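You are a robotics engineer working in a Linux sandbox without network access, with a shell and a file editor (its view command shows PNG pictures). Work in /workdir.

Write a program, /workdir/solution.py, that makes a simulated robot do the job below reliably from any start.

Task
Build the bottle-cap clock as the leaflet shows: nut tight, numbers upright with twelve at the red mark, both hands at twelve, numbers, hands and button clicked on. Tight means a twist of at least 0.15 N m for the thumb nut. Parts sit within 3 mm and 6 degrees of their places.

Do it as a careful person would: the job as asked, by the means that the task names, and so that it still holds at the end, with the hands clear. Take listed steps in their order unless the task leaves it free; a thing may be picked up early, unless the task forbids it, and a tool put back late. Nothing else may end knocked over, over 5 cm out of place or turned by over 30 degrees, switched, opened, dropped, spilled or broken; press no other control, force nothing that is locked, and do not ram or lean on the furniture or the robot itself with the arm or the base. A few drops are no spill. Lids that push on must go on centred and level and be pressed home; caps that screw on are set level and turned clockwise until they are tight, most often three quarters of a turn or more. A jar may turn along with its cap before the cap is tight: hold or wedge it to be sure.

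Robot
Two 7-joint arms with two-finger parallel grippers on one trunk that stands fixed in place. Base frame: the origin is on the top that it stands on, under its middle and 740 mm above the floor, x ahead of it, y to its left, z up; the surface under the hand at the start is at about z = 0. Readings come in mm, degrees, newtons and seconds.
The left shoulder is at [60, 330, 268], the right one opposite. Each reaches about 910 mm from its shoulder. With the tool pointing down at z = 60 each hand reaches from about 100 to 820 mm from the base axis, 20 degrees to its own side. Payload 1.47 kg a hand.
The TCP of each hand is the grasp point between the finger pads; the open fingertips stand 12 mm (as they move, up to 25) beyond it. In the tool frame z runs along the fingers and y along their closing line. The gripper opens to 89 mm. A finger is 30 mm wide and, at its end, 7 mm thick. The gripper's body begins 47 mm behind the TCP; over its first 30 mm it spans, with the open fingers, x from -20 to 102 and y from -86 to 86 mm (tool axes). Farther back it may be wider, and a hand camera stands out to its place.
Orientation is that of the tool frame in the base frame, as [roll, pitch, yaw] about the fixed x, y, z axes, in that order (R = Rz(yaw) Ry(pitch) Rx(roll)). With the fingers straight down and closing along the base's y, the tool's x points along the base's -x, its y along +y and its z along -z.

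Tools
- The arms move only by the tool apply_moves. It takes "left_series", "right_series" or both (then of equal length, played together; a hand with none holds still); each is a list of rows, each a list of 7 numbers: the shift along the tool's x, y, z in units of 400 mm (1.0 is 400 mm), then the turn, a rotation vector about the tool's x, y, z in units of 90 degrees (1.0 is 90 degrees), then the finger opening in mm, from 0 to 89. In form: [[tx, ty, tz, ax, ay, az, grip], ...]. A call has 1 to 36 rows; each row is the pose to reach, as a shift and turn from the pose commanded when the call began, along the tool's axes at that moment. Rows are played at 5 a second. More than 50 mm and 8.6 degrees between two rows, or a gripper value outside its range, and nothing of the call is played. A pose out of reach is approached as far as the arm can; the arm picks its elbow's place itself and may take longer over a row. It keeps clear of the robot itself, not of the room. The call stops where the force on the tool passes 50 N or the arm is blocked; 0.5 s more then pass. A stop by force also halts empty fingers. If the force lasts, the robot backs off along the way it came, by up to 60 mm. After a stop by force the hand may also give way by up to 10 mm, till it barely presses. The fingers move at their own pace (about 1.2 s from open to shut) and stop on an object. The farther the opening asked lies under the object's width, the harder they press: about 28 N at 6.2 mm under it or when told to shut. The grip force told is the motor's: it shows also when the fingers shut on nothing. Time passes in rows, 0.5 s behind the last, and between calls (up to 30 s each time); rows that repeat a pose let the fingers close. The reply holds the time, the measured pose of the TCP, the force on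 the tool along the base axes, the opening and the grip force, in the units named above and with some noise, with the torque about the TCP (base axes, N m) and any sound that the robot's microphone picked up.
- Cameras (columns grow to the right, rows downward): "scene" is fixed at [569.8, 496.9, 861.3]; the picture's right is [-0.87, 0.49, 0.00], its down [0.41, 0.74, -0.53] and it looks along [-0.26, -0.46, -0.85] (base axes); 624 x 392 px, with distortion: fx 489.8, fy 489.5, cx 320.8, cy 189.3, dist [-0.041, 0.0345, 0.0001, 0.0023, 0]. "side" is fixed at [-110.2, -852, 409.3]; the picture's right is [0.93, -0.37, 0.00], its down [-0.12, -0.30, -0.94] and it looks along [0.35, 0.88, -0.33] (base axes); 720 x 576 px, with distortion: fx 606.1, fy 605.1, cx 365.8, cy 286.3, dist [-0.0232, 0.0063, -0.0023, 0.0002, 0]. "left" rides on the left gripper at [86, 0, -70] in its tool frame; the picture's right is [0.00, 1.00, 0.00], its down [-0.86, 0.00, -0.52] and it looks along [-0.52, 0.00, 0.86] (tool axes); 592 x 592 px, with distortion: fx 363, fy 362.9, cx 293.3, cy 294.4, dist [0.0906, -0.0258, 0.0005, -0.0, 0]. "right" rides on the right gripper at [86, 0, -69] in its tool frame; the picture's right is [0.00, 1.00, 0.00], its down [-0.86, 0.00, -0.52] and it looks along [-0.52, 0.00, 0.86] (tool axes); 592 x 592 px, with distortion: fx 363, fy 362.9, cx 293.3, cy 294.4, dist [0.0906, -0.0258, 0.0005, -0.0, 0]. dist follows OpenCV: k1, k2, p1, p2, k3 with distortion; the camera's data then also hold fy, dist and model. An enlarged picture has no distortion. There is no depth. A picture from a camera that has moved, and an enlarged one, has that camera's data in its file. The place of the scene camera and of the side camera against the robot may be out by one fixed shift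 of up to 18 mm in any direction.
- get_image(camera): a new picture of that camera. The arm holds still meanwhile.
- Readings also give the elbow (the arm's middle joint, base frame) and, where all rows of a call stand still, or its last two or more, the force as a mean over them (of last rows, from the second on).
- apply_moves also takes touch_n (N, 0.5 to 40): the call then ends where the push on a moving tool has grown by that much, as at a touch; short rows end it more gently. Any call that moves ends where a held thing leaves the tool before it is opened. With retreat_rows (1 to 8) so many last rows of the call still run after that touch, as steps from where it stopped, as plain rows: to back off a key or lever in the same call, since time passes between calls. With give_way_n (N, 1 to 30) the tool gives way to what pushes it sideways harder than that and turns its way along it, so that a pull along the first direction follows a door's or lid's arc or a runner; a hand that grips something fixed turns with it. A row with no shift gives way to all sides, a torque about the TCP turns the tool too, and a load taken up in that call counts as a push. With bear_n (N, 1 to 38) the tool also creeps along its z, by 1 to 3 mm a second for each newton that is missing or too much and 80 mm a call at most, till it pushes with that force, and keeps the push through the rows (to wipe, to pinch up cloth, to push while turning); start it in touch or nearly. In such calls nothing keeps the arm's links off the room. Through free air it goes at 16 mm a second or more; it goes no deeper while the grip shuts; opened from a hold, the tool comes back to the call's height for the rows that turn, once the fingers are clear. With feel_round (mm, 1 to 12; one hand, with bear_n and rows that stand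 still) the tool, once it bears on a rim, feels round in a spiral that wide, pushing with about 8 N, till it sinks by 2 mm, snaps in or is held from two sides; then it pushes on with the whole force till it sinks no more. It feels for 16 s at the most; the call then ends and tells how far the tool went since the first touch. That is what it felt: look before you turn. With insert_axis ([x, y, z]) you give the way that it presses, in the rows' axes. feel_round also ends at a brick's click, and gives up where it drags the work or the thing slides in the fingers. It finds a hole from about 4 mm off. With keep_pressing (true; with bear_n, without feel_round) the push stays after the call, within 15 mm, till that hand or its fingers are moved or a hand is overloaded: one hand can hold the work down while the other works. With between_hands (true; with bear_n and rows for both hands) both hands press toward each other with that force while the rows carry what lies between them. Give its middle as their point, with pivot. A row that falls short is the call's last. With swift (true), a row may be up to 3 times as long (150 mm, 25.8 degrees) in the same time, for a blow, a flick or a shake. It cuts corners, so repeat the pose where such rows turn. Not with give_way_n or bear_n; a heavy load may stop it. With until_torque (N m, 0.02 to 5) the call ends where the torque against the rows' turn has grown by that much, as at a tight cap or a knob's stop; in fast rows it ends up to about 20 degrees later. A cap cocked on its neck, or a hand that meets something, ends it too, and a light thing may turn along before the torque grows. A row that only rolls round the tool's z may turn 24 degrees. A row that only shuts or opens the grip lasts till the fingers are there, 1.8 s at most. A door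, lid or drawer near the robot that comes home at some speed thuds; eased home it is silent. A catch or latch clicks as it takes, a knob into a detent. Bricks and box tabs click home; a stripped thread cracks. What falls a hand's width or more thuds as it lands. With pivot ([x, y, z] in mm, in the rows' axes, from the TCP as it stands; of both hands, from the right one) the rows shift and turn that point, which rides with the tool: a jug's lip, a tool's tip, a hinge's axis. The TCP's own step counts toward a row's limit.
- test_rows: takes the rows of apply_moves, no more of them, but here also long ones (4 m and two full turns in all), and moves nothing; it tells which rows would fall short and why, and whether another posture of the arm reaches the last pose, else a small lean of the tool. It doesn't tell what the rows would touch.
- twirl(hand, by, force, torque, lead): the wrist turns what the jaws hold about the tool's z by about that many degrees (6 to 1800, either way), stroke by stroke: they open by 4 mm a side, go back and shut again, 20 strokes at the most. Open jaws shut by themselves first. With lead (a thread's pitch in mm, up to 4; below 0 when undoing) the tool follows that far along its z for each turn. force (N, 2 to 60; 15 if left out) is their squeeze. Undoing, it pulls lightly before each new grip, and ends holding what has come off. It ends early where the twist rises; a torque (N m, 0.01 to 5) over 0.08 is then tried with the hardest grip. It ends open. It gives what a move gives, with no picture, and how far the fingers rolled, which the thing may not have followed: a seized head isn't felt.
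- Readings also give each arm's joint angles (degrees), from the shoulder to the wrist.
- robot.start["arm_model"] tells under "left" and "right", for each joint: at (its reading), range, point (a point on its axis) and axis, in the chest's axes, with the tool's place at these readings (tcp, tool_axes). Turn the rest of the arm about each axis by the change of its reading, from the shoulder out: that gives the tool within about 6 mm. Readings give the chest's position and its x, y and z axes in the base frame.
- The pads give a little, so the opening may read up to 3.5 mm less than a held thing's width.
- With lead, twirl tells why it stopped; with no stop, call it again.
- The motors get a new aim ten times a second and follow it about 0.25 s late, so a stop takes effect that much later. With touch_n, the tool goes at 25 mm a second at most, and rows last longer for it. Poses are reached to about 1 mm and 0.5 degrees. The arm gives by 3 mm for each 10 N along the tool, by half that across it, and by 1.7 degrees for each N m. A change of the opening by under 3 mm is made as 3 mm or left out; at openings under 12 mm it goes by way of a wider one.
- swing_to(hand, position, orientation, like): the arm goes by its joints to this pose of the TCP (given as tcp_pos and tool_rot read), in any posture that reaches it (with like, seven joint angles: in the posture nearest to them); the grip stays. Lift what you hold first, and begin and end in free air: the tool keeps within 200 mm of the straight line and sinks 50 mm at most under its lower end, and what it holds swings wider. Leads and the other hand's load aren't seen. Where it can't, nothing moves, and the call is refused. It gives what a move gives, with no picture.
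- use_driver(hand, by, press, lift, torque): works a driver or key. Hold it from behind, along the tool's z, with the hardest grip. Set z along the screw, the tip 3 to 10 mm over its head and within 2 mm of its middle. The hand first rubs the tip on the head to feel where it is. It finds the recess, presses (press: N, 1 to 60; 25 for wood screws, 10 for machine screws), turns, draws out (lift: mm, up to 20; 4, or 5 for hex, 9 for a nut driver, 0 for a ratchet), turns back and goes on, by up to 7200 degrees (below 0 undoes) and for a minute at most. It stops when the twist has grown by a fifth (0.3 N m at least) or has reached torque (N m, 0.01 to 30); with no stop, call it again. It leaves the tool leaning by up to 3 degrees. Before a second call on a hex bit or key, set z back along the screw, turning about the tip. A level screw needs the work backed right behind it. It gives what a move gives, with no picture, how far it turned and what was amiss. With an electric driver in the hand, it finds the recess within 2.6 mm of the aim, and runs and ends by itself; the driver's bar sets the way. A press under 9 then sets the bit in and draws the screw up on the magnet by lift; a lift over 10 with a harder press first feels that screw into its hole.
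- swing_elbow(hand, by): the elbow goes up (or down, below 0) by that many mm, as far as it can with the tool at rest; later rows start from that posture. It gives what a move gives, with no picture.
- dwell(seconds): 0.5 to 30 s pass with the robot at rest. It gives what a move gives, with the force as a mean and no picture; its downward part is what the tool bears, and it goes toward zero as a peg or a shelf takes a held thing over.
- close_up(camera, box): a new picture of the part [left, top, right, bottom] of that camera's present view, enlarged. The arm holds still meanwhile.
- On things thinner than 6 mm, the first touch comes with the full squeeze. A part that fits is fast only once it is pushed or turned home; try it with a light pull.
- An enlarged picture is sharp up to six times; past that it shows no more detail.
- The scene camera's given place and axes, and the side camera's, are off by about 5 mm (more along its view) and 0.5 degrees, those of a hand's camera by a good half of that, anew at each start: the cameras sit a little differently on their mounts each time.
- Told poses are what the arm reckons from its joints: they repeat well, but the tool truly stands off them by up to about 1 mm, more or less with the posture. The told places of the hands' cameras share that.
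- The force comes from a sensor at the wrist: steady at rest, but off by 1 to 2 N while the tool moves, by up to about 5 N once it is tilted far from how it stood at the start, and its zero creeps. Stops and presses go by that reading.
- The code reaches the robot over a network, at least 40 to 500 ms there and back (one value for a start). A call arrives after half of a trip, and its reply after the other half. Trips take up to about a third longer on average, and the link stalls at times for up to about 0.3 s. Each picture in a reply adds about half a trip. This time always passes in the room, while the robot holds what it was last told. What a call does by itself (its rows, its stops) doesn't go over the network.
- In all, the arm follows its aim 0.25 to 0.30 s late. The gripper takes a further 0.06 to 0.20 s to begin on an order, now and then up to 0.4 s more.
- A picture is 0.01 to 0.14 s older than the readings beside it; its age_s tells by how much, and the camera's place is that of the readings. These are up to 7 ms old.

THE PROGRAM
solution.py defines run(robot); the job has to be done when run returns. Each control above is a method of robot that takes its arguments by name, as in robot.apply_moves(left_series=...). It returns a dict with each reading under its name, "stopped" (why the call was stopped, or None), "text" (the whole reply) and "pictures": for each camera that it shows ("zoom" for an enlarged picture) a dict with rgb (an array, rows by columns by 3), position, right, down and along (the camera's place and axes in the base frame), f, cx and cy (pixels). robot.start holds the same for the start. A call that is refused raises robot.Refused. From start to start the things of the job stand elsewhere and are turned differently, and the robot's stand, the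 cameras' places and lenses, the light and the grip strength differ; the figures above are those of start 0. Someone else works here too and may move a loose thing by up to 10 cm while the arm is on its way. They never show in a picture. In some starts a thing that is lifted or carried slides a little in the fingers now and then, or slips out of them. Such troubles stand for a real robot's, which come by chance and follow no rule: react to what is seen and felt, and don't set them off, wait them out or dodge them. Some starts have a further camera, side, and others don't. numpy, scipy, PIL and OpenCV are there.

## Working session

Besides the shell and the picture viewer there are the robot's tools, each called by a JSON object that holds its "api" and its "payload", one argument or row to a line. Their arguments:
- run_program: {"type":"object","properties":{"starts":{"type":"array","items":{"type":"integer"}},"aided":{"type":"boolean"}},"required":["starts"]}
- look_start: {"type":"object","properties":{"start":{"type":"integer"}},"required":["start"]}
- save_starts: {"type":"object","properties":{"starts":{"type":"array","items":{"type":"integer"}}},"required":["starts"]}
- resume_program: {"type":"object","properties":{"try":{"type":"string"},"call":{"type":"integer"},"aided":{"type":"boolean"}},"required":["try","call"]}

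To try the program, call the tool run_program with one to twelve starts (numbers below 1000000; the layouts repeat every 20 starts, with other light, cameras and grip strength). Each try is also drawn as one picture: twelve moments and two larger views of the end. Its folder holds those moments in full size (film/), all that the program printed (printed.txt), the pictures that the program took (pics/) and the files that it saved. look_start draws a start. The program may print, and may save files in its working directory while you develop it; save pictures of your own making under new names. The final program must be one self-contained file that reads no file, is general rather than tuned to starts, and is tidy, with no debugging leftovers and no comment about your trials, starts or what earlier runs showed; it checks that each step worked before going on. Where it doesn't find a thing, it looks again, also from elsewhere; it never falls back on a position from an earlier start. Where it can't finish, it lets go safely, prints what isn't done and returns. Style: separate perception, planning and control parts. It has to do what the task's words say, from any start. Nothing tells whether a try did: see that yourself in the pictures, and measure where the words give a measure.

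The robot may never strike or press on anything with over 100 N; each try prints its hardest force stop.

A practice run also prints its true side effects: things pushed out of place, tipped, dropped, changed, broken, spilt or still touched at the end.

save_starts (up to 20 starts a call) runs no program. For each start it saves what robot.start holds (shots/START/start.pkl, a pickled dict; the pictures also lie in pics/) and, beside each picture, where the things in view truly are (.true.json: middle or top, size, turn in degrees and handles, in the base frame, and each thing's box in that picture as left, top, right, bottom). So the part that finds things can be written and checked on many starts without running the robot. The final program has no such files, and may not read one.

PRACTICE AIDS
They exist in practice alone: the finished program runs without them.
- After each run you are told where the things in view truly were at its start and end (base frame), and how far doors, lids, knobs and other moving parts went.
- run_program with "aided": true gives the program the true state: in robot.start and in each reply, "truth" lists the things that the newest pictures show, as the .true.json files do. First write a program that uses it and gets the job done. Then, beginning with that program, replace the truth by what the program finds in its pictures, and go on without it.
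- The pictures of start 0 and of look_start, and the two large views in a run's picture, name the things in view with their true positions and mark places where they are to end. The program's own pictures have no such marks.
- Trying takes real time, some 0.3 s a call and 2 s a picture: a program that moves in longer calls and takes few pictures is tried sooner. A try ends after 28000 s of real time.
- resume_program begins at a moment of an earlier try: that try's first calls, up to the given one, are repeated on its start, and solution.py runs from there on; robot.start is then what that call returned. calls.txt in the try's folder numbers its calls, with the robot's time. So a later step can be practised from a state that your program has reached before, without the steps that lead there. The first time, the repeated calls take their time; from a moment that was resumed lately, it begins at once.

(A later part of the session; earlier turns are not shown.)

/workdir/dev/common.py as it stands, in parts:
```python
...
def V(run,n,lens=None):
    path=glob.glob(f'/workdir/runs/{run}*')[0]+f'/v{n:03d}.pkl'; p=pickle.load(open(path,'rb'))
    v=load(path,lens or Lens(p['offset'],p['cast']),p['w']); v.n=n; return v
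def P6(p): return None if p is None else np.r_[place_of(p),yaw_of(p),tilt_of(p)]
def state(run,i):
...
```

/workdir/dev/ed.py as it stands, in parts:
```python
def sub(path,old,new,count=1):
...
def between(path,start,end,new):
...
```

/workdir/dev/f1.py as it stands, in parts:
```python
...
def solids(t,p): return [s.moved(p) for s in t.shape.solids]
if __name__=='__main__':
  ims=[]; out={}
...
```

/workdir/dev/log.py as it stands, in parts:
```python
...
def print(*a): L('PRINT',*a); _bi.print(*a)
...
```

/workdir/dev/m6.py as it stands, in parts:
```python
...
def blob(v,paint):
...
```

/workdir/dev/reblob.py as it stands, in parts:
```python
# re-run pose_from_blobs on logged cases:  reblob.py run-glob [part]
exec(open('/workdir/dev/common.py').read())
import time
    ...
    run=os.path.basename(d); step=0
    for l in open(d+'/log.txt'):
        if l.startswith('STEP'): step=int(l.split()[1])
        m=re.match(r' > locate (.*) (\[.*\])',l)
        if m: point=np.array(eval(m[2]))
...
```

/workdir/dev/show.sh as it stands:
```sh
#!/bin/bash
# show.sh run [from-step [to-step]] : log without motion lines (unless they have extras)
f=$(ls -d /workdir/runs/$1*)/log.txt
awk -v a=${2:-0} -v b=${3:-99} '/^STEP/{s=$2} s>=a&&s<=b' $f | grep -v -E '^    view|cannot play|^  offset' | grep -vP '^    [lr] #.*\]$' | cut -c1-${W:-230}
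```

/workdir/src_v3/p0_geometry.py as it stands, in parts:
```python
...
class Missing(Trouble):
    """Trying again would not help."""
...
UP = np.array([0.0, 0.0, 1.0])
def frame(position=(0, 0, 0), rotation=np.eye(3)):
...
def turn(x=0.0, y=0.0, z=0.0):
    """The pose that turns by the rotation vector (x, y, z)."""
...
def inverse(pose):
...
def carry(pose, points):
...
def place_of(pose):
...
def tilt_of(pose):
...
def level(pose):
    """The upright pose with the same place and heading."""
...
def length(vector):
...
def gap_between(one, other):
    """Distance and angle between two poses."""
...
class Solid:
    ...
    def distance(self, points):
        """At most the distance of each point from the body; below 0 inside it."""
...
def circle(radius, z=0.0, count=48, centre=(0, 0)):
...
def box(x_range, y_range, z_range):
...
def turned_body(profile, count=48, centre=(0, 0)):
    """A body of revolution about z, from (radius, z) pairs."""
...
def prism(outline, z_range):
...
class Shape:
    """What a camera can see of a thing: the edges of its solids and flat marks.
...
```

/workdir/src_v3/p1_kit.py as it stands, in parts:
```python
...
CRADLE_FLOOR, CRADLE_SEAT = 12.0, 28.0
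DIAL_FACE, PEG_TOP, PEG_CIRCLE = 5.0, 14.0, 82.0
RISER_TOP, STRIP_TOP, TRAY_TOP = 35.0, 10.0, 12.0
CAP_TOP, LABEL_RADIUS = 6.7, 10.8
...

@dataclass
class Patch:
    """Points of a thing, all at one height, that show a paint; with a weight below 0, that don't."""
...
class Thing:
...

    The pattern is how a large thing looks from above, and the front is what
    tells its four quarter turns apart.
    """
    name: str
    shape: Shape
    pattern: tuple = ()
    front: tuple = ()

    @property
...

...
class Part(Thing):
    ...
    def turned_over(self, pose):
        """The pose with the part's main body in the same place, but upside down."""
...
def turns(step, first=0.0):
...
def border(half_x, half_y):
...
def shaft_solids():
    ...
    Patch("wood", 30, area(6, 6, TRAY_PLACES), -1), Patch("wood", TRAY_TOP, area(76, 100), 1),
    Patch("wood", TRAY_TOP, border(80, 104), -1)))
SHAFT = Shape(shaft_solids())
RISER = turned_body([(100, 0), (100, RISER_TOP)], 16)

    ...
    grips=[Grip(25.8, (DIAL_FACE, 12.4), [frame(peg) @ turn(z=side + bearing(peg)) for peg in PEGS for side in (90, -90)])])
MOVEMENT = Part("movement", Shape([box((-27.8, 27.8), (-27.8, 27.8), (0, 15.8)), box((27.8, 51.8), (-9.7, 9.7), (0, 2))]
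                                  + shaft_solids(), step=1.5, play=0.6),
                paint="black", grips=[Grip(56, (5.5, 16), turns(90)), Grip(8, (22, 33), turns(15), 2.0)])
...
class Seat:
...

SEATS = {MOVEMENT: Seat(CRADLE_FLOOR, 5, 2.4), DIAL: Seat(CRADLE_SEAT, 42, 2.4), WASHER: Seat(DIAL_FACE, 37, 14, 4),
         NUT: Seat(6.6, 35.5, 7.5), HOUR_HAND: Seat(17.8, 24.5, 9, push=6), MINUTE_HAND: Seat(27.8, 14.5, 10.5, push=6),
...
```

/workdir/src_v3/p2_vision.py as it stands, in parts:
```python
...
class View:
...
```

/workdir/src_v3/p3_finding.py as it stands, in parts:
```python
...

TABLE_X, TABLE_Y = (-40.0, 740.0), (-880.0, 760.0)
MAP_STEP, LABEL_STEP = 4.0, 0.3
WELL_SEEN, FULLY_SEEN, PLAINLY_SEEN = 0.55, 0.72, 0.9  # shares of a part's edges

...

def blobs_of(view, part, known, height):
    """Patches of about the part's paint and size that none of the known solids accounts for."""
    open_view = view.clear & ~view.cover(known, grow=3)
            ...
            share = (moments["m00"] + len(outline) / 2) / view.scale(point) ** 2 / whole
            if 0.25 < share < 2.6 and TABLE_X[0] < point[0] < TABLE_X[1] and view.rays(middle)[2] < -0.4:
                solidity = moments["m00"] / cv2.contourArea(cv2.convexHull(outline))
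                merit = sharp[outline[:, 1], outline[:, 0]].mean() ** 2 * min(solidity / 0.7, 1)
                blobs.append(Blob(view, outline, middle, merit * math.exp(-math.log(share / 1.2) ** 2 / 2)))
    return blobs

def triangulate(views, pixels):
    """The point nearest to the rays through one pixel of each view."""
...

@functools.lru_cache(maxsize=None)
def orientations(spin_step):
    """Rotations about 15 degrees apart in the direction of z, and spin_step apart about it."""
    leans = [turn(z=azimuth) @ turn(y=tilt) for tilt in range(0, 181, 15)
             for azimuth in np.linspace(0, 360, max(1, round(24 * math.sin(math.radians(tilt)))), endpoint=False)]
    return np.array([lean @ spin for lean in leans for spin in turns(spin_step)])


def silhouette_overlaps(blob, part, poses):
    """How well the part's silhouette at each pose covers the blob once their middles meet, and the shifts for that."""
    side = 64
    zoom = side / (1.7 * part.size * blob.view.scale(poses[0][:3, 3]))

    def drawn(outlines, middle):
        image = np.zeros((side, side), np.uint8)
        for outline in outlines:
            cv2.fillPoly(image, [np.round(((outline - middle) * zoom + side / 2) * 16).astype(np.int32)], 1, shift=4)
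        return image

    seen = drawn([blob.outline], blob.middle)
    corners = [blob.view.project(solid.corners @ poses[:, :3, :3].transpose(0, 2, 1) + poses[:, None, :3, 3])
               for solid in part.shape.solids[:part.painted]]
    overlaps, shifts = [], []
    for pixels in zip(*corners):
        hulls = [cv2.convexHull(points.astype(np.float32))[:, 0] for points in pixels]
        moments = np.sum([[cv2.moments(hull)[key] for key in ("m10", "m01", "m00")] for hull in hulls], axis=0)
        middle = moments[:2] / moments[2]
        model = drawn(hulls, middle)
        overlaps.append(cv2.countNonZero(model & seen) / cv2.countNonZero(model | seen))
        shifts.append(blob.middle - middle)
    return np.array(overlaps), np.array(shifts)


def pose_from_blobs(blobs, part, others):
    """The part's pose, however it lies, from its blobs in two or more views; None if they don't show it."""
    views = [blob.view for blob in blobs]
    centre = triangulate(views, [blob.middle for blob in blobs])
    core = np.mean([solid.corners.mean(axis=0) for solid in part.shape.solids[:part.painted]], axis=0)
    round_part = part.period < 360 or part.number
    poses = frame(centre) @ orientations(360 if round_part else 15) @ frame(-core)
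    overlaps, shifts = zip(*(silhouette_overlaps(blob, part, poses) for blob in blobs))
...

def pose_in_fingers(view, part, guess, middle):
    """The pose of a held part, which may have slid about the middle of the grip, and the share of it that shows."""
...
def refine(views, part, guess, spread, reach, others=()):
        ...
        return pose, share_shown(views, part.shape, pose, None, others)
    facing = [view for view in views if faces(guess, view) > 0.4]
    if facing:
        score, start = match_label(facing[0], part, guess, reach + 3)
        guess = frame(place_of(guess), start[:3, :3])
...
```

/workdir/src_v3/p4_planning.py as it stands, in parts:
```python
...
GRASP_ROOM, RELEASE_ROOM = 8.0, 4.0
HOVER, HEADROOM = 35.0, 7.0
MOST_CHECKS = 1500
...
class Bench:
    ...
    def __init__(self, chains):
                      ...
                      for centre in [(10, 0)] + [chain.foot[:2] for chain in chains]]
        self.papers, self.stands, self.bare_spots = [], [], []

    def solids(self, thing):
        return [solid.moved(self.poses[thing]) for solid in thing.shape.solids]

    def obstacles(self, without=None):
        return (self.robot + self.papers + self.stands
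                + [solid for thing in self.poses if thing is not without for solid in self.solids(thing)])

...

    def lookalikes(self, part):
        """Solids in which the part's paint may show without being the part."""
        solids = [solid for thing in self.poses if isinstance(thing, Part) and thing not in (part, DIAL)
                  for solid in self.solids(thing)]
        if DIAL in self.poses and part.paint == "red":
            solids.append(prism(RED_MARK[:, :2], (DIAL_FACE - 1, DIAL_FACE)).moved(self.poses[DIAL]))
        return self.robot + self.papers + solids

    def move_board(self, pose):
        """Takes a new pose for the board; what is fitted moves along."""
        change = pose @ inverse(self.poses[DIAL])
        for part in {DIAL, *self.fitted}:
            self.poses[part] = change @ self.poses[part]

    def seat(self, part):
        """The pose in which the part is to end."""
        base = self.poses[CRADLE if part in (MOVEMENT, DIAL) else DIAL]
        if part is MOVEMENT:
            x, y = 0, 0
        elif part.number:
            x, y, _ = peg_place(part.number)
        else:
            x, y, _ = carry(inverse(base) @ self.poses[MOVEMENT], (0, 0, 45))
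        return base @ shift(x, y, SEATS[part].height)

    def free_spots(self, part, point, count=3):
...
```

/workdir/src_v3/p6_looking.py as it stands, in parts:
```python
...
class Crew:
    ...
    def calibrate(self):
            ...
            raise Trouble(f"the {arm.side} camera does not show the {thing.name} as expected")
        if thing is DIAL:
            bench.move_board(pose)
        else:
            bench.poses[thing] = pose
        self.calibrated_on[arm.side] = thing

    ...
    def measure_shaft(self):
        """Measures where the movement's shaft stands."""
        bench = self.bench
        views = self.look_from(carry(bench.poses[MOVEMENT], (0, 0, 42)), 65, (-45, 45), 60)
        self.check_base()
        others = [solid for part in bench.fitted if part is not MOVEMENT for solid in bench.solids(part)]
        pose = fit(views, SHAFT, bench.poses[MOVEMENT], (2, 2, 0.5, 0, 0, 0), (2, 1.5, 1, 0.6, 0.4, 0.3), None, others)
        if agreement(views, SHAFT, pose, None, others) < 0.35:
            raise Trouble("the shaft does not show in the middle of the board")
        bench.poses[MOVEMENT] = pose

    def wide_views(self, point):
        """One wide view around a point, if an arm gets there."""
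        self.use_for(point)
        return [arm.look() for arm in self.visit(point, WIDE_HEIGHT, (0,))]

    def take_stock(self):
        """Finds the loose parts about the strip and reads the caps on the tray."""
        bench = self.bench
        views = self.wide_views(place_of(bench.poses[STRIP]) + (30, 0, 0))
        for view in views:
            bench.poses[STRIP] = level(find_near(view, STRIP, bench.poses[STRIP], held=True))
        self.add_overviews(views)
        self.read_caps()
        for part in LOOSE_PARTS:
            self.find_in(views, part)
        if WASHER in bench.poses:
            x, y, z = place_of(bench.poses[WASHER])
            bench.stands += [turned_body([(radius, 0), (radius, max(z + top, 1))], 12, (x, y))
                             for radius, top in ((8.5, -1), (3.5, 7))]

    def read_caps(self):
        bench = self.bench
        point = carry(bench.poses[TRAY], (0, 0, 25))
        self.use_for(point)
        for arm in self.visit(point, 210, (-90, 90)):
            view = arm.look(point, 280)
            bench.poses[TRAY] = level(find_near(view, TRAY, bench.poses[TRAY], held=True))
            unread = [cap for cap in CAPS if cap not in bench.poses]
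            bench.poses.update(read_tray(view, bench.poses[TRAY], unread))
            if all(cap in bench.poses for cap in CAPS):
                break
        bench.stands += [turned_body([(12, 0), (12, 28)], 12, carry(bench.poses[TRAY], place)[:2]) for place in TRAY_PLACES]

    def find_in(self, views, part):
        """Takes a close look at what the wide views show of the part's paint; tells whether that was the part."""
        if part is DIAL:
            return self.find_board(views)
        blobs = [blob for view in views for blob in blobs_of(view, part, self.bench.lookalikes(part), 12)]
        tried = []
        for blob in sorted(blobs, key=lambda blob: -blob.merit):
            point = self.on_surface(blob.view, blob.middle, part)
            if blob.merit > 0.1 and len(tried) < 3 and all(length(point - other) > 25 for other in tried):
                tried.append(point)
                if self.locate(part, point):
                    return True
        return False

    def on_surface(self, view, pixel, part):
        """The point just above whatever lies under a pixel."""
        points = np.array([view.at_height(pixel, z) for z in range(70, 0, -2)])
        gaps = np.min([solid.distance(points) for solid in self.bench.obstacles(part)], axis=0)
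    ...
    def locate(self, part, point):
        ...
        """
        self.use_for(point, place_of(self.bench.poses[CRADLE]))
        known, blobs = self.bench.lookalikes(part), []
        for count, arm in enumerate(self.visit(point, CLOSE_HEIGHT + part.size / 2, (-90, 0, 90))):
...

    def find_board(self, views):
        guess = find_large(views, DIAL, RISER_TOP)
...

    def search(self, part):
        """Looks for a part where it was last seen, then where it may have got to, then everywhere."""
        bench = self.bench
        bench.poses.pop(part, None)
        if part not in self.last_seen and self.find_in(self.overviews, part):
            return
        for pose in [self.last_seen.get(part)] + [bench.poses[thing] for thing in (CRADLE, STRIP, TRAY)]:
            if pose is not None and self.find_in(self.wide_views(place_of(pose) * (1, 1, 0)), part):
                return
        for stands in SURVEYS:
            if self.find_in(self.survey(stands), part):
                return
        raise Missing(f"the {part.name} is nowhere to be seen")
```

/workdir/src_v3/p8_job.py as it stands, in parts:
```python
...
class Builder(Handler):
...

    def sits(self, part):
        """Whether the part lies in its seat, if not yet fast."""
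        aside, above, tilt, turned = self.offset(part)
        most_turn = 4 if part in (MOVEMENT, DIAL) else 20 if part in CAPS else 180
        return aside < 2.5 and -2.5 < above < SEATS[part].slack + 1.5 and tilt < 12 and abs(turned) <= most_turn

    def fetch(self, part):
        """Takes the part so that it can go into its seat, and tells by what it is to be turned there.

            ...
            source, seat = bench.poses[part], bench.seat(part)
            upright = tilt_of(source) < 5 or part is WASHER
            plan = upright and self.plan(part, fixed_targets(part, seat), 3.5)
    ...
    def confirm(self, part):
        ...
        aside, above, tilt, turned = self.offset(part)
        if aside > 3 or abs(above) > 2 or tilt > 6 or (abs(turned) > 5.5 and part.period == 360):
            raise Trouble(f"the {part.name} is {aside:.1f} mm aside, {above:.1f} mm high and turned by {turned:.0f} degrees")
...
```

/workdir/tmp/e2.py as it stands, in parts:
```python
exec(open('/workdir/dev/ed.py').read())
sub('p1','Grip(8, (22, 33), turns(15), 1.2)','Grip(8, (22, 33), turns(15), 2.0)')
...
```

View /workdir/tmp/s.png

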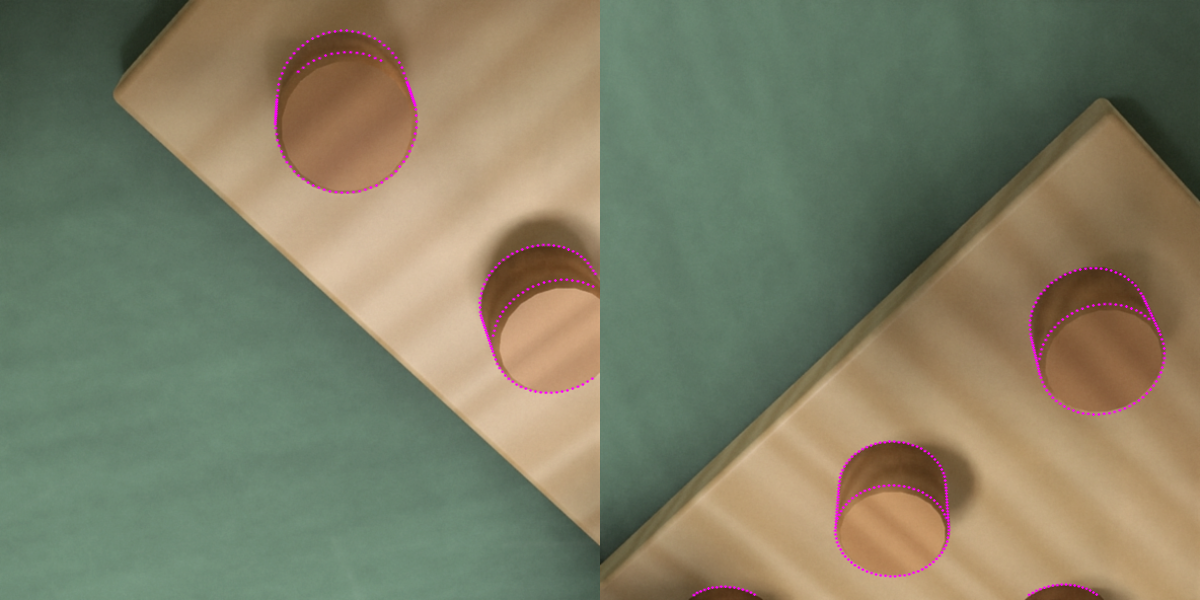

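```bash
cd /workdir && cat dev/reblob.py; python3 - <<'E'
exec(open('dev/ed.py').read())
# --- kit: posts, tab
sub('p1','''    tells its four quarter turns apart.
    """
    name: str
    shape: Shape
    pattern: tuple = ()
    front: tuple = ()
''','''    tells its four quarter turns apart. Posts stand on it, mostly out of sight.
    """
    name: str
    shape: Shape
    pattern: tuple = ()
    front: tuple = ()
    posts: tuple = ()
''')
sub('p1','''    Patch("wood", TRAY_TOP, border(80, 104), -1)))
''','''    Patch("wood", TRAY_TOP, border(80, 104), -1)),
    posts=tuple(turned_body([(11, TRAY_TOP), (11, 27), (10, 28)], 24, place[:2]) for place in TRAY_PLACES))
''')
sub('p1','''SHAFT = Shape(shaft_solids())
''','''POSTS = Shape([*TRAY.shape.solids, *TRAY.posts], step=1.5)
SHAFT = Shape(shaft_solids())
HANGER = Shape([box((27.8, 51.8), (-9.7, 9.7), (0, 2))], play=0.6)
''')
sub('p1','''Shape([box((-27.8, 27.8), (-27.8, 27.8), (0, 15.8)), box((27.8, 51.8), (-9.7, 9.7), (0, 2))]
                                  + shaft_solids(), step=1.5, play=0.6),''','''Shape([box((-27.8, 27.8), (-27.8, 27.8), (0, 15.8)), *HANGER.solids, *SHAFT.solids],
                                  step=1.5, play=0.6),''')
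between('p3','def triangulate(','@functools.lru_cache(maxsize=None)\ndef orientations','')
between('p3','@functools.lru_cache(maxsize=None)\ndef orientations','def pose_in_fingers','''@functools.lru_cache(maxsize=None)
def orientations(period):
    """Rotations about 15 degrees apart, for a silhouette that is the same after a turn by period about z."""
    leans = [turn(z=azimuth) @ turn(y=tilt) for tilt in range(0, 181, 15)
             for azimuth in np.linspace(0, 360, max(1, round(24 * math.sin(math.radians(tilt)))), endpoint=False)]
    return np.array([lean @ turn(z=spin) for lean in leans for spin in range(0, period, 15)])


class Silhouettes:
    """Compares a part's painted area with the paint that some views show about a point.

    Paint on a lookalike says little for the part, and its lack where something
    may stand in front says little against it.
    """

    def __init__(self, views, part, point, lookalikes, others):
        self.views, self.part = views, part
        self.solids = part.shape.solids[:part.painted]
        corners = np.vstack([solid.corners for solid in self.solids])
        self.core = (corners.min(axis=0) + corners.max(axis=0)) / 2
        span = 2.3 * np.linalg.norm(corners - self.core, axis=1).max()
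        self.cell = max(0.8, span / 50)
        self.side = 2 * math.ceil(span / self.cell / 2) + 1
        self.zooms = [1 / (self.cell * view.scale(point)) for view in views]
        self.maps = []
        for view, zoom in zip(views, self.zooms):
            shows = 2 * view.paint(part.paint) - 1
            doubtful = np.where(shows > 0, view.cover(lookalikes, grow=2), view.cover(others))
            shows = cv2.GaussianBlur(np.float32(shows * np.where(doubtful, 0.2, 1) * view.clear), (0, 0), 0.4 / zoom)
            self.maps.append(shows)

    def drawn(self, view, zoom, pose):
        """The painted area at a pose, in cells about the part's core."""
        middle, image = view.project(carry(pose, self.core)), np.zeros((3 * self.side,) * 2, np.uint8)
        areas = [(solid.corners, 255) for solid in self.solids]
        if self.part.label and faces(pose, view) > 0:
            areas.append((circle(LABEL_RADIUS, CAP_TOP, 24), 0))
        for corners, value in areas:
            cells = (view.project(carry(pose, corners)) - middle) * 3 * zoom + (len(image) - 1) / 2
            cv2.fillConvexPoly(image, cv2.convexHull(np.round(cells * 16).astype(np.int32)), value, shift=4)
        return cv2.resize(image, (self.side,) * 2, interpolation=cv2.INTER_AREA).astype(np.float32) / 255

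    def around(self, point, margin):
        """For each view the paint in cells about a point, with a margin round the silhouette."""
        half = self.side // 2 + margin
        cells = np.dstack(np.mgrid[-half:half + 1, -half:half + 1][::-1])
        return [sample(shows, view.project(point) + cells / zoom)
                for view, zoom, shows in zip(self.views, self.zooms, self.maps)]

    def search(self, point, rotations, reach, steps):
        """For each rotation: how much paint is covered at best within reach of the point, and at which pose."""
        points = point + np.mgrid[-steps:steps + 1, -steps:steps + 1, -steps:steps + 1].reshape(3, -1).T * reach / steps
        points = points[points[:, 2] > -reach / steps]
        cells = [np.round((view.project(points) - view.project(point)) * zoom).astype(int)
                 for view, zoom in zip(self.views, self.zooms)]
        margin = np.abs(cells).max()
        windows, found = self.around(point, margin), []
        for rotation in rotations:
            pose = frame(point) @ rotation @ frame(-self.core)
            covers = sum(cv2.matchTemplate(window, self.drawn(view, zoom, pose), cv2.TM_CCORR)[y + margin, x + margin]
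                         for view, zoom, window, (x, y) in zip(self.views, self.zooms, windows, map(np.transpose, cells)))
            found.append((covers.max(), frame(points[covers.argmax()] - point) @ pose))
        return sorted(found, key=lambda result: -result[0])

    def cover(self, pose):
        """How much paint is covered at a pose, and how much could be."""
        images = [self.drawn(view, zoom, pose) for view, zoom in zip(self.views, self.zooms)]
        return np.sum(np.multiply(images, self.around(carry(pose, self.core), 0))), np.sum(images)

    def candidates(self, point, period):
        """The best level pose, and the best few at any tilt that differ."""
        rough = [pose for _, pose in self.search(point, orientations(period), 24, 8)]
        rough = rough[:60] + [pose for pose in rough if tilt_of(pose) < 1][:4]
        poses = [pose for _, pose in sorted((
            self.search(carry(pose, self.core), [frame(rotation=pose[:3, :3])], 4, 4)[0] for pose in rough),
            key=lambda result: -result[0])]
        chosen = [next(pose for pose in poses if tilt_of(pose) < 1)]
        for pose in poses:
            gaps = [gap_between(pose, other) for other in chosen[1:]]
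            if len(chosen) < 4 and all(distance > self.part.size / 2 or angle > 25 for distance, angle in gaps):
                chosen.append(pose)
        return chosen


def pose_near(views, part, point, lookalikes, others):
    """The part's pose, however it lies near the point, from two or more views; None if they don't show it."""
    silhouettes = Silhouettes(views, part, point, lookalikes, others)
    candidates = silhouettes.candidates(point, 360 if part in HANDS else 90 if part is MOVEMENT else 15)
    most_cover = max(1, *(silhouettes.cover(pose)[0] for pose in candidates))
    spins = turns(90) if part is MOVEMENT else [np.eye(4), turn(z=15)] if part is NUT else [np.eye(4)]
    body = Shape(silhouettes.solids)
    best = -9, None
    for (guess, tipping), side in itertools.product(zip(candidates, (0, 12, 12, 12)), (np.eye(4), part.turned_over(np.eye(4)))):
        rough = fit(views, body, guess @ side, (3, 3, 3, tipping, tipping, 12), (4, 3, 2, 1.5, 1), part.paint, others)
        for spin in spins:
            pose, shown = refine(views, part, rough @ spin, (2, 2, 2, 4, 4, 6), 2 if part is MOVEMENT else 1, others)
            cover, whole = silhouettes.cover(pose)
            sunk = max(0, -2 - carry(pose, part.corners)[:, 2].min())
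            merit = shown + cover / most_cover - sunk / 10
            if part is MOVEMENT:
                merit += agreement(views, HANGER, pose, None, [*others, body.solids[0].moved(pose)]) / 2
            if merit > best[0]:
                best = merit, pose, shown, cover / whole, cover / most_cover
    return best


''')
E
cat > dev/renear.py <<'E'
exec(open('/workdir/dev/common.py').read())
import re,time
kit={t.name:t for t in LEAFLET}
def cases(run):
    d=glob.glob(f'/workdir/runs/{run}*')[0]; step=0; cur=None; out=[]
    for l in open(d+'/log.txt'):
        m=re.match(r'STEP (\d+)',l)
        if m: step=int(m[1])
        m=re.match(r' > locate (.*) (\[.*\])',l)
        if m: cur=dict(part=kit[m[1]],point=np.array(eval(m[2])),step=step,views=[],old=None,open=True); out.append(cur); continue
        if cur and cur['open']:
            m=re.match(r'    view (\d+)',l)
            if m and len(cur['views'])<3: cur['views'].append(int(m[1]))
            if l.startswith('  agree') : cur['views']=[]
            m=re.match(r'  (?:blobs|near) .*?\] (None|\[.*?\])',l)
            if m: cur['old']=eval(m[1]); cur['open']=m[1]=='None'
            if re.match(r' > |STEP',l): cur['open']=False
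    return out
if __name__=='__main__':
  for run in sys.argv[1].split(','):
    for c in cases(run):
        if len(sys.argv)>2 and not re.match(sys.argv[2],c['part'].name): continue
        part=c['part']
        try: b=state(run,c['step']+(c['step']==3)).bench
        except Exception: continue
        if c['step']==3:
            for p in LOOSE_PARTS[LOOSE_PARTS.index(part):]: b.poses.pop(p,None)
            b.stands=b.stands[:1]
        b.poses.pop(part,None)
        if len(c['views'])<2: continue
        views=[V(run,n) for n in c['views']]; t=time.process_time()
        r=pose_near(views,part,c['point'],b.lookalikes(part),b.near(c['point']-5*UP,part))
        print(run,part.name,c['views'],'old',c['old'],'new',P6(r[1]),np.array(r[2:]),'%.1fs'%(time.process_time()-t),flush=True)
E
python3 - <<'E'
exec(open('/workdir/dev/ed.py').read())
sub('p4','''        return [solid.moved(self.poses[thing]) for solid in thing.shape.solids]
''','''        return [solid.moved(self.poses[thing]) for solid in (*thing.shape.solids, *thing.posts)]
''')
between('p4','    def lookalikes(','    def seat(','''    def lookalikes(self, part):
        """Solids in which the part's paint may show without being the part."""
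        alike = [other for other in self.poses if isinstance(other, Part) and other not in (part, MOVEMENT)
                 and (other.paint == part.paint or (other.label and part.paint in ("black", "steel")))]
        solids = [solid for other in alike for solid in self.solids(other)]
        if MOVEMENT in self.fitted:
            solids += [solid.moved(self.poses[MOVEMENT]) for solid in SHAFT.solids]
        if DIAL in self.poses and part.paint == "red":
            solids.append(prism(RED_MARK[:, :2], (DIAL_FACE - 1, DIAL_FACE)).moved(self.poses[DIAL]))
        return self.robot + self.papers + solids

    def lies_on(self, thing, point):
        return thing.shape.solids[0].distance(carry(inverse(self.poses[thing]), point) * (1, 1, 0) + UP) < 0

    def move(self, thing, pose):
        """Takes a new pose for a thing; what is fitted to the board or lies on the tray moves along."""
        change, riders = pose @ inverse(self.poses[thing]), self.fitted if thing is DIAL else []
        if thing is TRAY:
            riders = [cap for cap in CAPS if cap in self.poses and self.lies_on(TRAY, place_of(self.poses[cap]))]
        for moved in {thing, *riders}:
            self.poses[moved] = change @ self.poses[moved]

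''')
E
(python3 dev/renear.py 031_start63,031_start70 > tmp/a.txt &  python3 dev/renear.py 031_start69,031_start76,031_start66 > tmp/b.txt; wait); cat tmp/a.txt tmp/b.txt | cut -c5-200
```

```text
# re-run pose_from_blobs on logged cases:  reblob.py run-glob [part]
exec(open('/workdir/dev/common.py').read())
import time
kit={t.name:t for t in LEAFLET}
for d in sorted(glob.glob('/workdir/runs/'+sys.argv[1]+'*')):
    run=os.path.basename(d); step=0
    for l in open(d+'/log.txt'):
        if l.startswith('STEP'): step=int(l.split()[1])
        m=re.match(r' > locate (.*) (\[.*\])',l)
        if m: point=np.array(eval(m[2]))
        m=re.match(r'  blobs (.*?) (\[.*?\]) (.*) cpu',l)
        if m and (len(sys.argv)<3 or sys.argv[2] in m[1]):
            part=kit[m[1]]; b=state(run,step); b.bench.poses.pop(part,None); blobs=[]
            for n in eval(m[2]):
                v=V(run,n); f=blobs_of(v,part,b.bench.lookalikes(part),point[2])
                if f: blobs.append(min(f,key=lambda x:length(x.middle-v.project(point))))
            t=time.time(); o=b.bench.near(point-5*UP,part); pose=pose_from_blobs(blobs,part,o) if len(blobs)>1 else None
            print(run,part.name,m[2],'was',m[3],'now',P6(pose),pose is not None and round(agreement([x.view for x in blobs],part.shape,pose,None,o),2),round(time.time()-t,1))
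start63 movement [11, 12, 13] old [124.69, 171.51, 0.32, -129.98, 0.06] new [ 124.69  171.51    0.32 -129.98    0.06] [0.86 0.66 1.02] 7.1s
start63 washer [35, 36, 37] old None new [ 384.24 -144.85   11.88  -56.78  102.47] [0.27 0.45 0.95] 1.3s
start63 washer [38, 39, 40] old [385.77, -19.25, 21.82, -69.45, 179.59] new [385.77 -19.25  21.82 -69.26 179.59] [0.88 0.73 1.01] 1.7s
start63 nut [41, 42, 43] old [462.07, -65.65, 10.83, 95.0, 89.94] new [471.02 -64.76  10.84  95.06  90.04] [0.99 0.58 1.04] 2.0s
start63 hour hand [44, 45, 46] old [381.32, -119.48, 10.33, -89.74, 0.32] new [ 381.32 -119.48   10.33  -89.74    0.32] [0.89 0.77 1.02] 3.9s
start63 minute hand [47, 48, 49] old [453.55, -100.6, 10.77, -48.07, 14.1] new [ 453.55 -100.6    10.77  -48.07   14.1 ] [0.9  0.74 1.14] 10.8s
start63 button [55, 56, 57] old [522.69, -212.52, 0.02, 117.62, 0.11] new [ 522.69 -212.52    0.02   14.11    0.09] [0.99 0.71 1.03] 1.2s
start63 nut [68, 69] old [508.81, -20.98, 8.99, 16.2, 179.57] new [508.81 -20.98   8.99  16.21 179.57] [0.97 0.74 0.99] 1.5s
start63 cap 12 [79, 80, 81] old None new [217.77 -25.94  21.6  -31.74  37.98] [1.   0.68 1.05] 2.0s
start63 cap 12 [82, 83, 84] old None new [166.4  -26.89  24.06  80.46   6.98] [0.   0.31 0.95] 1.8s
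start63 cap 12 [86, 87, 88] old None new [217.86 -25.86  21.99 -31.4   38.14] [1.   0.67 1.04] 2.1s
start63 cap 12 [91, 92, 93] old None new [217.85 -25.84  21.76 -31.52  38.1 ] [1.   0.68 1.04] 2.0s
start63 cap 12 [94, 95, 96] old None new [166.27 -26.66  24.24  77.67   0.91] [0.   0.29 0.88] 1.8s
start63 cap 12 [100, 101, 102] old None new [217.73 -25.91  21.69 -31.48  38.08] [1.   0.69 1.05] 2.1s
start63 cap 12 [107, 108, 109] old None new [217.93 -25.7   22.04 -31.75  37.79] [1.   0.67 1.07] 2.1s
start63 cap 12 [110, 111, 112] old None new [165.55 -26.84  23.56  70.47   4.49] [0.   0.37 0.82] 1.9s
start70 movement [11, 12, 13] old [144.34, 220.9, -0.66, -28.02, 0.57] new [112.56 227.81  -6.89  57.68  43.4 ] [  0.16   0.15 242.87] 6.7s
start70 movement [28, 29, 30] old [143.94, 219.94, 0.46, 152.44, 0.2] new [143.66 220.17  -0.   152.52   0.22] [0.9  0.32 1.01] 7.0s
start70 washer [55, 56, 57] old None new [ 348.65 -193.17    9.48   14.65    1.06] [0.06 0.2  0.74] 1.3s
start70 washer [58, 59, 60] old [354.71, -81.92, 19.75, 2.54, 0.13] new [ 354.72  -81.93   21.36 -166.1   179.87] [0.89 0.69 1.  ] 1.7s
start70 nut [61, 62, 63] old [390.76, -140.71, 18.55, 7.53, 179.6] new [ 390.73 -140.76    9.55 -172.49    0.36] [0.97 0.87 1.01] 2.0s
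start70 hour hand [64, 65, 66] old [363.59, -215.74, 9.78, 120.7, 0.24] new [ 363.59 -215.74    9.78  120.7     0.24] [0.97 0.71 1.01] 3.9s
start70 minute hand [67, 68, 69] old [613.5, -102.75, -0.42, 51.04, 0.15] new [ 613.5  -102.75   -0.42   51.04    0.14] [0.81 0.71 1.21] 10.2s
start70 button [70, 71, 72] old [336.8, -251.81, 9.64, -15.14, 0.05] new [ 336.81 -251.81    9.64   -1.9     0.1 ] [0.98 0.8  1.  ] 1.3s
start70 hour hand [172, 173, 174] old None new None [] 7.6s
start70 hour hand [178, 179] old None new None [] 2.4s
start70 hour hand [180, 181] old None new None [] 3.0s
start70 hour hand [183, 184, 185] old None new None [] 4.5s
start70 hour hand [186, 187, 188] old None new None [] 4.3s
start70 hour hand [193, 194, 195] old None new None [] 3.5s
start70 hour hand [196, 197, 198] old None new None [] 7.3s
start70 hour hand [202, 203] old None new None [] 2.8s
start70 hour hand [204, 205] old None new None [] 2.4s
start70 hour hand [206, 207, 208] old None new [ 700.31 -501.18   16.55   21.95   63.8 ] [0.04 0.05 0.74] 3.6s
start69 movement [11, 12, 13] old [227.06, 524.32, -0.13, -168.26, 0.36] new [ 227.06  524.32   -0.13 -168.26    0.36] [0.9  0.72 1.01] 7.0s
start69 movement [16, 17, 18] old [201.11, 474.25, 0.11, -178.26, 0.22] new [ 201.11  474.26    0.11 -178.26    0.22] [0.91 0.72 1.01] 7.6s
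start69 washer [38, 39, 40] old None new [ 452.73 -112.69   14.1   -19.19    7.2 ] [0.07 0.22 0.78] 1.2s
start69 washer [41, 42, 43] old [389.58, -43.55, 21.69, -7.01, 179.68] new [389.58 -43.55  21.69  -7.05 179.68] [0.86 0.71 1.01] 1.5s
start69 nut [44, 45, 46] old [532.63, 86.9, 9.15, -13.24, 179.79] new [532.62  86.91   9.16  12.13 179.82] [0.98 0.75 1.01] 2.1s
start69 hour hand [47, 48, 49] old [435.04, -127.87, 10.31, 42.76, 0.2] new [ 435.04 -127.87   10.31   42.76    0.2 ] [0.95 0.7  1.03] 3.8s
start69 minute hand [50, 51, 52] old [559.43, -104.45, 0.22, -108.15, 0.19] new [ 559.43 -104.45    0.22 -108.15    0.2 ] [0.91 0.71 1.12] 10.7s
start69 button [53, 54, 55] old [377.89, -243.41, 11.17, -131.2, 140.2] new [ 377.89 -243.4    11.17 -106.14  140.16] [0.99 0.8  1.04] 1.1s
start69 hour hand [152, 153, 154] old None new None [] 6.9s
start69 hour hand [157, 158, 159] old None new None [] 3.5s
start69 hour hand [160, 161, 162] old None new None [] 3.5s
start69 hour hand [166, 167] old None new None [] 2.4s
start69 hour hand [168, 169, 170] old None new [ 579.09 -691.61   51.29 -166.29   69.38] [ 0.24 -0.   -0.03] 3.5s
start76 movement [11, 12, 13] old [49.17, 217.99, -0.21, 27.67, 0.98] new [ 49.17 217.99  -0.21  27.67   0.97] [0.88 0.5  0.97] 6.5s
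start76 movement [16, 17, 18] old [80.82, 163.48, -0.27, 22.84, 0.27] new [ 80.82 163.47  -0.27  22.85   0.27] [0.88 0.7  1.01] 6.4s
start66 movement [11, 12, 13] old [195.38, 373.59, 0.05, 26.32, 0.33] new [195.36 374.02   0.31  25.79   1.14] [0.8  0.67 1.02] 6.9s
start66 washer [33, 34, 35] old None new [431.97 -78.88   6.72 153.35 142.27] [0.38 0.33 0.8 ] 1.3s
start66 washer [36, 37, 38] old [434.39, 31.15, 22.15, 4.52, 179.64] new [434.39  31.15  22.15  13.02 179.62] [0.87 0.69 1.01] 1.7s
start66 nut [39, 40, 41] old [540.44, 67.85, 9.59, 11.68, 179.79] new [ 540.44   67.85    9.59 -108.32  179.8 ] [0.97 0.75 1.02] 2.0s
start66 hour hand [42, 43, 44] old [427.01, -107.95, 10.25, 72.14, 0.48] new [ 427.01 -107.95   10.25   72.14    0.48] [0.96 0.73 1.03] 3.8s
start66 minute hand [45, 46, 47] old [536.94, -65.9, 2.48, -175.27, 13.85] new [ 536.94  -65.9     2.48 -175.27   13.85] [0.87 0.74 1.14] 11.2s
start66 button [48, 49, 50] old [384.26, -154.48, 12.28, 9.94, 179.82] new [ 384.26 -154.48   12.28   24.63  179.83] [0.99 0.8  1.03] 1.4s
start66 minute hand [147, 148, 149] old [582.53, -109.7, 0.04, 170.75, 0.17] new [ 582.53 -109.7     0.05  170.76    0.16] [0.89 0.72 1.17] 10.5s
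start66 minute hand [161, 162, 163] old None new [343.07 199.73  57.9   -9.91   4.75] [0.89 0.67 1.07] 12.0s
start66 minute hand [165, 166, 167] old None new [343.09 199.59  57.84 -10.05   4.13] [0.53 0.42 1.12] 4.6s
start66 minute hand [172, 173, 174] old None new [343.38 199.89  58.12 -10.03   4.09] [0.53 0.38 1.09] 4.9s
```

```bash
cd /workdir && python3 - <<'E'
exec(open('/workdir/dev/ed.py').read())
sub('p3','''    best = -9, None
''','''    best = 0, None
''')
sub('p3','''            if merit > best[0]:
                best = merit, pose, shown, cover / whole, cover / most_cover
    return best
''','''            if merit > best[0] and shown > WELL_SEEN and shown + cover / whole > 1.05:
                best = merit, pose
    return best[1]
''')
sub('p3','''TABLE_X, TABLE_Y = (-40.0, 740.0), (-880.0, 760.0)
''','''TABLE_X, TABLE_Y = (-40.0, 740.0), (-880.0, 760.0)
BACK_ROW = 655.0  # Beyond this x the table holds tall things that are no part of the job.
''')
between('p3','@dataclass\nclass Blob','def blobs_of','')
sub('p3','''def blobs_of(view, part, known, height):
    """Patches of about the part's paint and size that none of the known solids accounts for."""''','''def blobs_of(view, part, known, height):
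    """Patches of about the part's paint and size that no known solid accounts for, as (merit, view, pixel)."""''')
sub('p3','TABLE_X[0] < point[0] < TABLE_X[1] and','TABLE_X[0] < point[0] < BACK_ROW and')
sub('p3','''blobs.append(Blob(view, outline, middle, merit * math.exp(-math.log(share / 1.2) ** 2 / 2)))''','''blobs.append((merit * math.exp(-math.log(share / 1.2) ** 2 / 2), view, middle))''')
sub('p3','''    facing = [view for view in views if faces(guess, view) > 0.4]
    if facing:
        score, start = match_label(facing[0], part, guess, reach + 3)''','''    facing = sorted((view for view in views if faces(guess, view) > 0.4), key=lambda view: -faces(guess, view))
    if facing:
        score, start = match_label(facing[0], part, guess, reach + 3)''')
sub('p4','''        self.papers, self.stands, self.bare_spots = [], [], []
''','''        self.back_row = box((BACK_ROW + 15, TABLE_X[1] + 100), TABLE_Y, (0, 230))
        self.papers, self.stands, self.bare_spots = [], [], []
''')
sub('p4','''        return (self.robot + self.papers + self.stands
''','''        return ([*self.robot, self.back_row, *self.papers, *self.stands]
''')
sub('p4','HOVER, HEADROOM = 35.0, 7.0','HOVER, HEADROOM = 35.0, 15.0')
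sub('p4','''        else:
            x, y, _ = carry(inverse(base) @ self.poses[MOVEMENT], (0, 0, 45))
''','''        else:
            x, y, _ = carry(inverse(base) @ self.poses[MOVEMENT], (0, 0, 45)) * (0.5 if part is DIAL else 1)
''')
sub('p4','''        """The pose in which the part is to end."""''','''        """The pose in which the part is to end; the board's lies halfway between the cradle's middle and the shaft."""''')
sub('p6','bench.move_board(pose)\n        else:\n            bench.poses[thing] = pose\n        self.calibrated_on','XXA')
sub('p6','''        if thing is DIAL:
            XXA''','''        bench.move(thing, pose)
        self.calibrated_on''')
sub('p6','''        if thing is DIAL:
            bench.move_board(pose)
        else:
            bench.poses[thing] = pose
''','''        bench.move(thing, pose)
''')
between('p6','    def read_caps(','    def on_surface(','''    def read_caps(self):
        """Measures the tray, wherever it has got to, and reads the caps on its posts."""
        bench = self.bench
        point = carry(bench.poses[TRAY], (0, 0, 25))
        self.use_for(point)
        unread = [cap for cap in CAPS if cap not in bench.fitted]
        for arm in self.visit(point, 210, (-90, 90)):
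            view = arm.look(point, 280)
            bench.move(TRAY, level(find_near(view, TRAY, bench.poses[TRAY], held=True)))
            read = read_tray(view, bench.poses[TRAY], unread)
            bench.poses.update(read)
            unread = [cap for cap in unread if cap not in read]
            if not unread:
                break

    def find_in(self, views, part):
        """Takes a close look at what the wide views show of the part's paint; tells whether that was the part."""
        if part is DIAL:
            return self.find_board(views)
        blobs = [blob for view in views for blob in blobs_of(view, part, self.bench.lookalikes(part), 12)]
        tried = []
        for merit, view, pixel in sorted(blobs, key=lambda blob: -blob[0]):
            point = self.on_surface(view, pixel, part)
            if merit > 0.1 and len(tried) < 3 and all(length(point - other) > 25 for other in tried):
                tried.append(point)
                if self.locate(part, point):
                    return True
        return False

''')
between('p6','        self.use_for(point, place_of(self.bench.poses[CRADLE]))\n        known, blobs','    def find_board(','''        bench = self.bench
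        self.use_for(point, place_of(bench.poses[CRADLE]))
        views = [arm.look(point, 1.3 * part.size + 55) for arm in self.visit(point, CLOSE_HEIGHT + part.size / 2, (-90, 0, 90))]
        others = bench.near(point - 5 * UP, part)
        pose = pose_near(views, part, point, bench.lookalikes(part), others) if len(views) > 1 else None
        if pose is None:
            return False
        top = self.last_seen[part][:3, 2] if part is NUT and part in self.last_seen else UP
        if part in (WASHER, NUT) and pose[:3, 2] @ top < 0:
            pose = part.turned_over(pose)
        if tilt_of(pose) < 4:
            pose = refine(views, part, level(pose), (1, 1, 1, 0, 0, 2), 1, others)[0]
        bench.poses[part] = pose
        if bench.lies_on(TRAY, point):
            self.check_tray(views, point)
        return True

    def check_tray(self, views, point):
        """Measures the posts and the caps about a point of the tray in close views."""
        bench = self.bench
        others = bench.near(point * (1, 1, 0), TRAY)
        pose = fit(views, POSTS, bench.poses[TRAY], (1.5, 1.5, 0, 0, 0, 0.3), (2, 1.4, 1, 0.6), None, others)
        if agreement(views, POSTS, pose, None, others) > 0.4:
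            bench.poses[TRAY] = pose
        for cap in CAPS:
            if cap in bench.poses and length(place_of(bench.poses[cap]) - point) < 55:
                pose, shown = refine(views, cap, bench.poses[cap], (1.5, 1.5, 1, 3, 3, 5), 2, bench.near(point, cap))
                if shown > FULLY_SEEN:
                    bench.poses[cap] = pose

''')
between('p6','    def search(',None,'''    def search(self, part):
        """Looks for a part where it was last seen, then where it may have got to, then everywhere."""
        bench = self.bench
        bench.poses.pop(part, None)
        if part in CAPS:
            self.read_caps()
        if part in bench.poses or (part not in self.last_seen and self.find_in(self.overviews, part)):
            return
        for pose in [self.last_seen.get(part, self.arm.tool)] + [bench.poses[thing] for thing in (CRADLE, STRIP, TRAY)]:
            if self.find_in(self.wide_views(place_of(pose) * (1, 1, 0)), part):
                return
        for stands in SURVEYS:
            if self.find_in(self.survey(stands), part):
                return
        raise Missing(f"the {part.name} is nowhere to be seen")
''')
between('p8','    def sits(','    def fetch(','''    def sits(self, part):
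        """Whether the part lies in its seat, if not yet fast; the movement and the board must not ride on a rim."""
        aside, above, tilt, turned = self.offset(part)
        if part in (MOVEMENT, DIAL):
            return aside < 2.5 and abs(above + math.radians(tilt) * part.size / 2) < 2.3 and abs(turned) < 4
        return aside < 2.5 and -2.5 < above < SEATS[part].slack + 1.5 and tilt < 12 and (abs(turned) < 20 or part not in CAPS)

''')
sub('p8','upright = tilt_of(source) < 5 or part is WASHER','upright = tilt_of(source) < 5 or part in (WASHER, DIAL)')
sub('p8','''        if aside > 3 or abs(above) > 2 or tilt > 6 or (abs(turned) > 5.5 and part.period == 360):''','''        if not self.sits(part) or abs(above) > 2 or tilt > 6 or (abs(turned) > 5.5 and part.period == 360):''')
sub('p1','DIAL: Seat(CRADLE_SEAT, 42, 2.4)','DIAL: Seat(CRADLE_SEAT, 42, 2)')
E
grep -h "offset \(cap\|hour\|minute\|button\|nut\|washer\)" runs/031_start70/log.txt | awk '{print}' | head -0; W=150 dev/show.sh 031_start70 6 17 | grep -i "STEP\|Setback\|refine" | awk '/STEP/{if(l)print l; print} {l=$0} END{print l}' | cut -c1-150
```

```text
STEP 6 cap 12 after call 321 real 446
  refine cap 12 v [92] [426.6, 100.54, 37.76, -0.27, 0.2] d [0.39, 0.14, -0.77, 0.17, -0.13, -0.04] shown 1.0
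STEP 7 cap 3 after call 348 real 467
  refine cap 3 v [97] [343.84, 19.07, 37.53, 0.04, 0.16] d [0.34, -0.15, -0.92, 0.21, -0.18, 0.11] shown 1.0
STEP 8 cap 6 after call 375 real 489
  refine cap 6 v [102] [262.58, 101.71, 37.6, -0.42, 0.13] d [0.54, 0.11, -0.82, 0.06, -0.09, 0.02] shown 1.0
STEP 9 cap 9 after call 402 real 511
  refine cap 9 v [107] [344.67, 183.08, 37.44, -0.27, 0.03] d [-0.09, -0.24, -0.8, 0.12, -0.08, 0.06] shown 1.0
STEP 10 cap 1 after call 429 real 536
  refine cap 1 v [112] [415.41, 59.49, 37.4, -0.49, 0.11] d [0.56, -0.24, -0.88, 0.07, -0.19, -0.45] shown 1.0
STEP 11 cap 4 after call 456 real 564
  refine cap 4 v [117] [302.93, 29.47, 37.49, 4.49, 0.06] d [0.11, -0.76, -1.46, 1.11, -0.27, 2.35] shown 1.0
STEP 12 cap 7 after call 483 real 590
  refine cap 7 v [122] [273.81, 142.58, 37.42, -0.37, 0.04] d [0.45, 0.82, -0.9, 0.17, -0.07, -0.07] shown 1.0
STEP 13 cap 10 after call 510 real 615
  refine cap 10 v [127] [386.25, 171.76, 37.58, -0.36, 0.24] d [0.54, 0.05, -0.96, 0.14, -0.06, 0.03] shown 1.0
STEP 14 cap 2 after call 537 real 640
  refine cap 2 v [132] [385.04, 29.93, 37.49, -0.26, 0.13] d [-0.28, 0.12, -1.0, 0.06, -0.13, 0.05] shown 1.0
STEP 15 cap 5 after call 564 real 668
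  refine cap 5 v [137] [273.39, 60.34, 37.49, -0.36, 0.0] d [0.53, 0.24, -0.88, 0.08, -0.08, -0.01] shown 1.0
STEP 16 cap 8 after call 591 real 697
  refine cap 8 v [142] [303.84, 172.26, 37.63, -0.5, 0.09] d [0.51, -0.13, -0.79, 0.08, -0.16, 0.05] shown 1.0
STEP 17 cap 11 after call 618 real 725
  refine cap 11 v [147] [415.42, 142.22, 37.43, -0.37, 0.18] d [0.41, 0.54, -0.88, 0.1, -0.03, 0.05] shown 1.0
```

```bash
cd /workdir && awk '/^STEP/{s=$2} s==11' runs/031_start70/log.txt | grep -v '^    view' | cut -c1-170; python3 dev/multi.py 3 500 runs/031_start70/o11{4,6,7}.jpg
```

```text
STEP 11 cap 4 after call 456 real 564
  plan cap 4 R grasp [134.8, -227.6, 49.9, 76.1, 30.0] to [303.1, 30.6, 64.4, 59.8, 30.0] part [302.55, 29.76, 37.48, -0.3, 0.11] room 8.0 hold [12.62, 0.0, 23.79] cpu 1.
 > take cap 4
    r #460 832.3 [134.1, -227.8, 84.9, 76.1, 30.0] w 38.9 F [-0.5, -0.2, 0.1]
  refine cap 4 v [113] [134.65, -228.27, 23.05, 16.22, 0.0] d [0.12, 0.25, 0.05, 0.0, 0.0, 0.11] shown 1.0
    r #462 833.7 [134.3, -227.1, 62.4, 76.0, 30.0] w 38.9 F [-0.7, -0.3, 0.1]
    r #463 835.4 [134.9, -227.2, 50.3, 76.1, 30.0] w 38.9 F [-0.5, -0.1, 0.1]
    r #464 837.3 [134.8, -227.3, 50.3, 76.1, 30.0] w 31.3 F [-0.4, -0.2, 0.2]
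    r #465 838.6 [134.5, -227.3, 64.1, 76.1, 30.0] w 31.3 F [-0.4, 0.0, 0.0]
 > insert cap 4
    r #467 842.9 [303.5, 30.5, 77.6, 59.9, 30.2] w 31.3 F [-0.4, -0.3, 0.1]
 > check_load
  SLID cap 4 v 114 [303.35, 31.51, 51.28, -5.41, 2.06] tool d [1.36, -1.5, -2.23, 2.72, -1.87, 4.63] shown 0.66
  agree dial [115] [344.01, 101.12, 28.07, -0.2, 0.08] 0.91
    r #470 845.0 [302.4, 28.4, 70.4, 64.8, 28.2] w 31.3 F [-0.3, 0.0, 0.1]
    r #471 846.8 [303.1, 29.3, 65.9, 64.8, 28.2] w 31.3 F [-0.3, -0.2, 1.1] stopped in row 5 (right hand): TOUCH
    r #472 848.1 [302.8, 28.9, 65.7, 64.8, 28.2] w 35.1 F [-0.5, 0.0, 0.1]
 > aim cap 4
  refine cap 4 v [116] [302.8, 30.26, 38.94, 2.15, 1.18] d [-0.6, -0.8, -0.69, -1.06, 0.29, 2.45] shown 0.64
  offset cap 4 [0.03, 1.73, 1.24, 2.35]
  offset cap 4 [0.03, 1.73, 1.24, 2.35]
 > press_home cap 4
    r #474 849.4 [302.6, 28.3, 75.0, 64.8, 28.2] w 35.1 F [-0.3, -0.1, 0.0]
    r #475 851.1 [303.2, 30.0, 75.1, 65.0, 0.2] w 35.1 F [-0.4, -0.3, -0.1]
    r #476 852.8 [303.2, 30.1, 75.1, 65.0, 0.2] w 0.0 F [-0.5, -0.3, -0.1]
    r #477 854.9 [303.7, 30.6, 69.0, 65.0, 0.2] w 0.0 F [-0.6, -0.2, 0.8] stopped in row 6 (right hand): TOUCH
    r #478 859.0 [302.9, 29.8, 67.8, 65.0, 0.2] w 0.0 F [-0.5, -0.1, 0.9] heard: snap
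    r #479 860.0 [302.9, 29.9, 71.4, 65.0, 0.2] w 0.0 F [-0.5, 0.0, -0.2]
    r #480 861.7 [303.0, 29.9, 71.3, 65.0, 0.2] w 38.9 F [-0.4, -0.1, -0.2]
    r #481 862.8 [302.9, 29.8, 75.1, 65.0, 0.2] w 38.9 F [-0.5, -0.1, 0.0]
 > confirm cap 4
    r #482 864.0 [303.1, 29.9, 95.6, 65.0, 0.2] w 38.9 F [-0.6, 0.1, -0.1]
  refine cap 4 v [117] [302.93, 29.47, 37.49, 4.49, 0.06] d [0.11, -0.76, -1.46, 1.11, -0.27, 2.35] shown 1.0
  offset cap 4 [0.79, 0.28, 0.14, 4.7]
```

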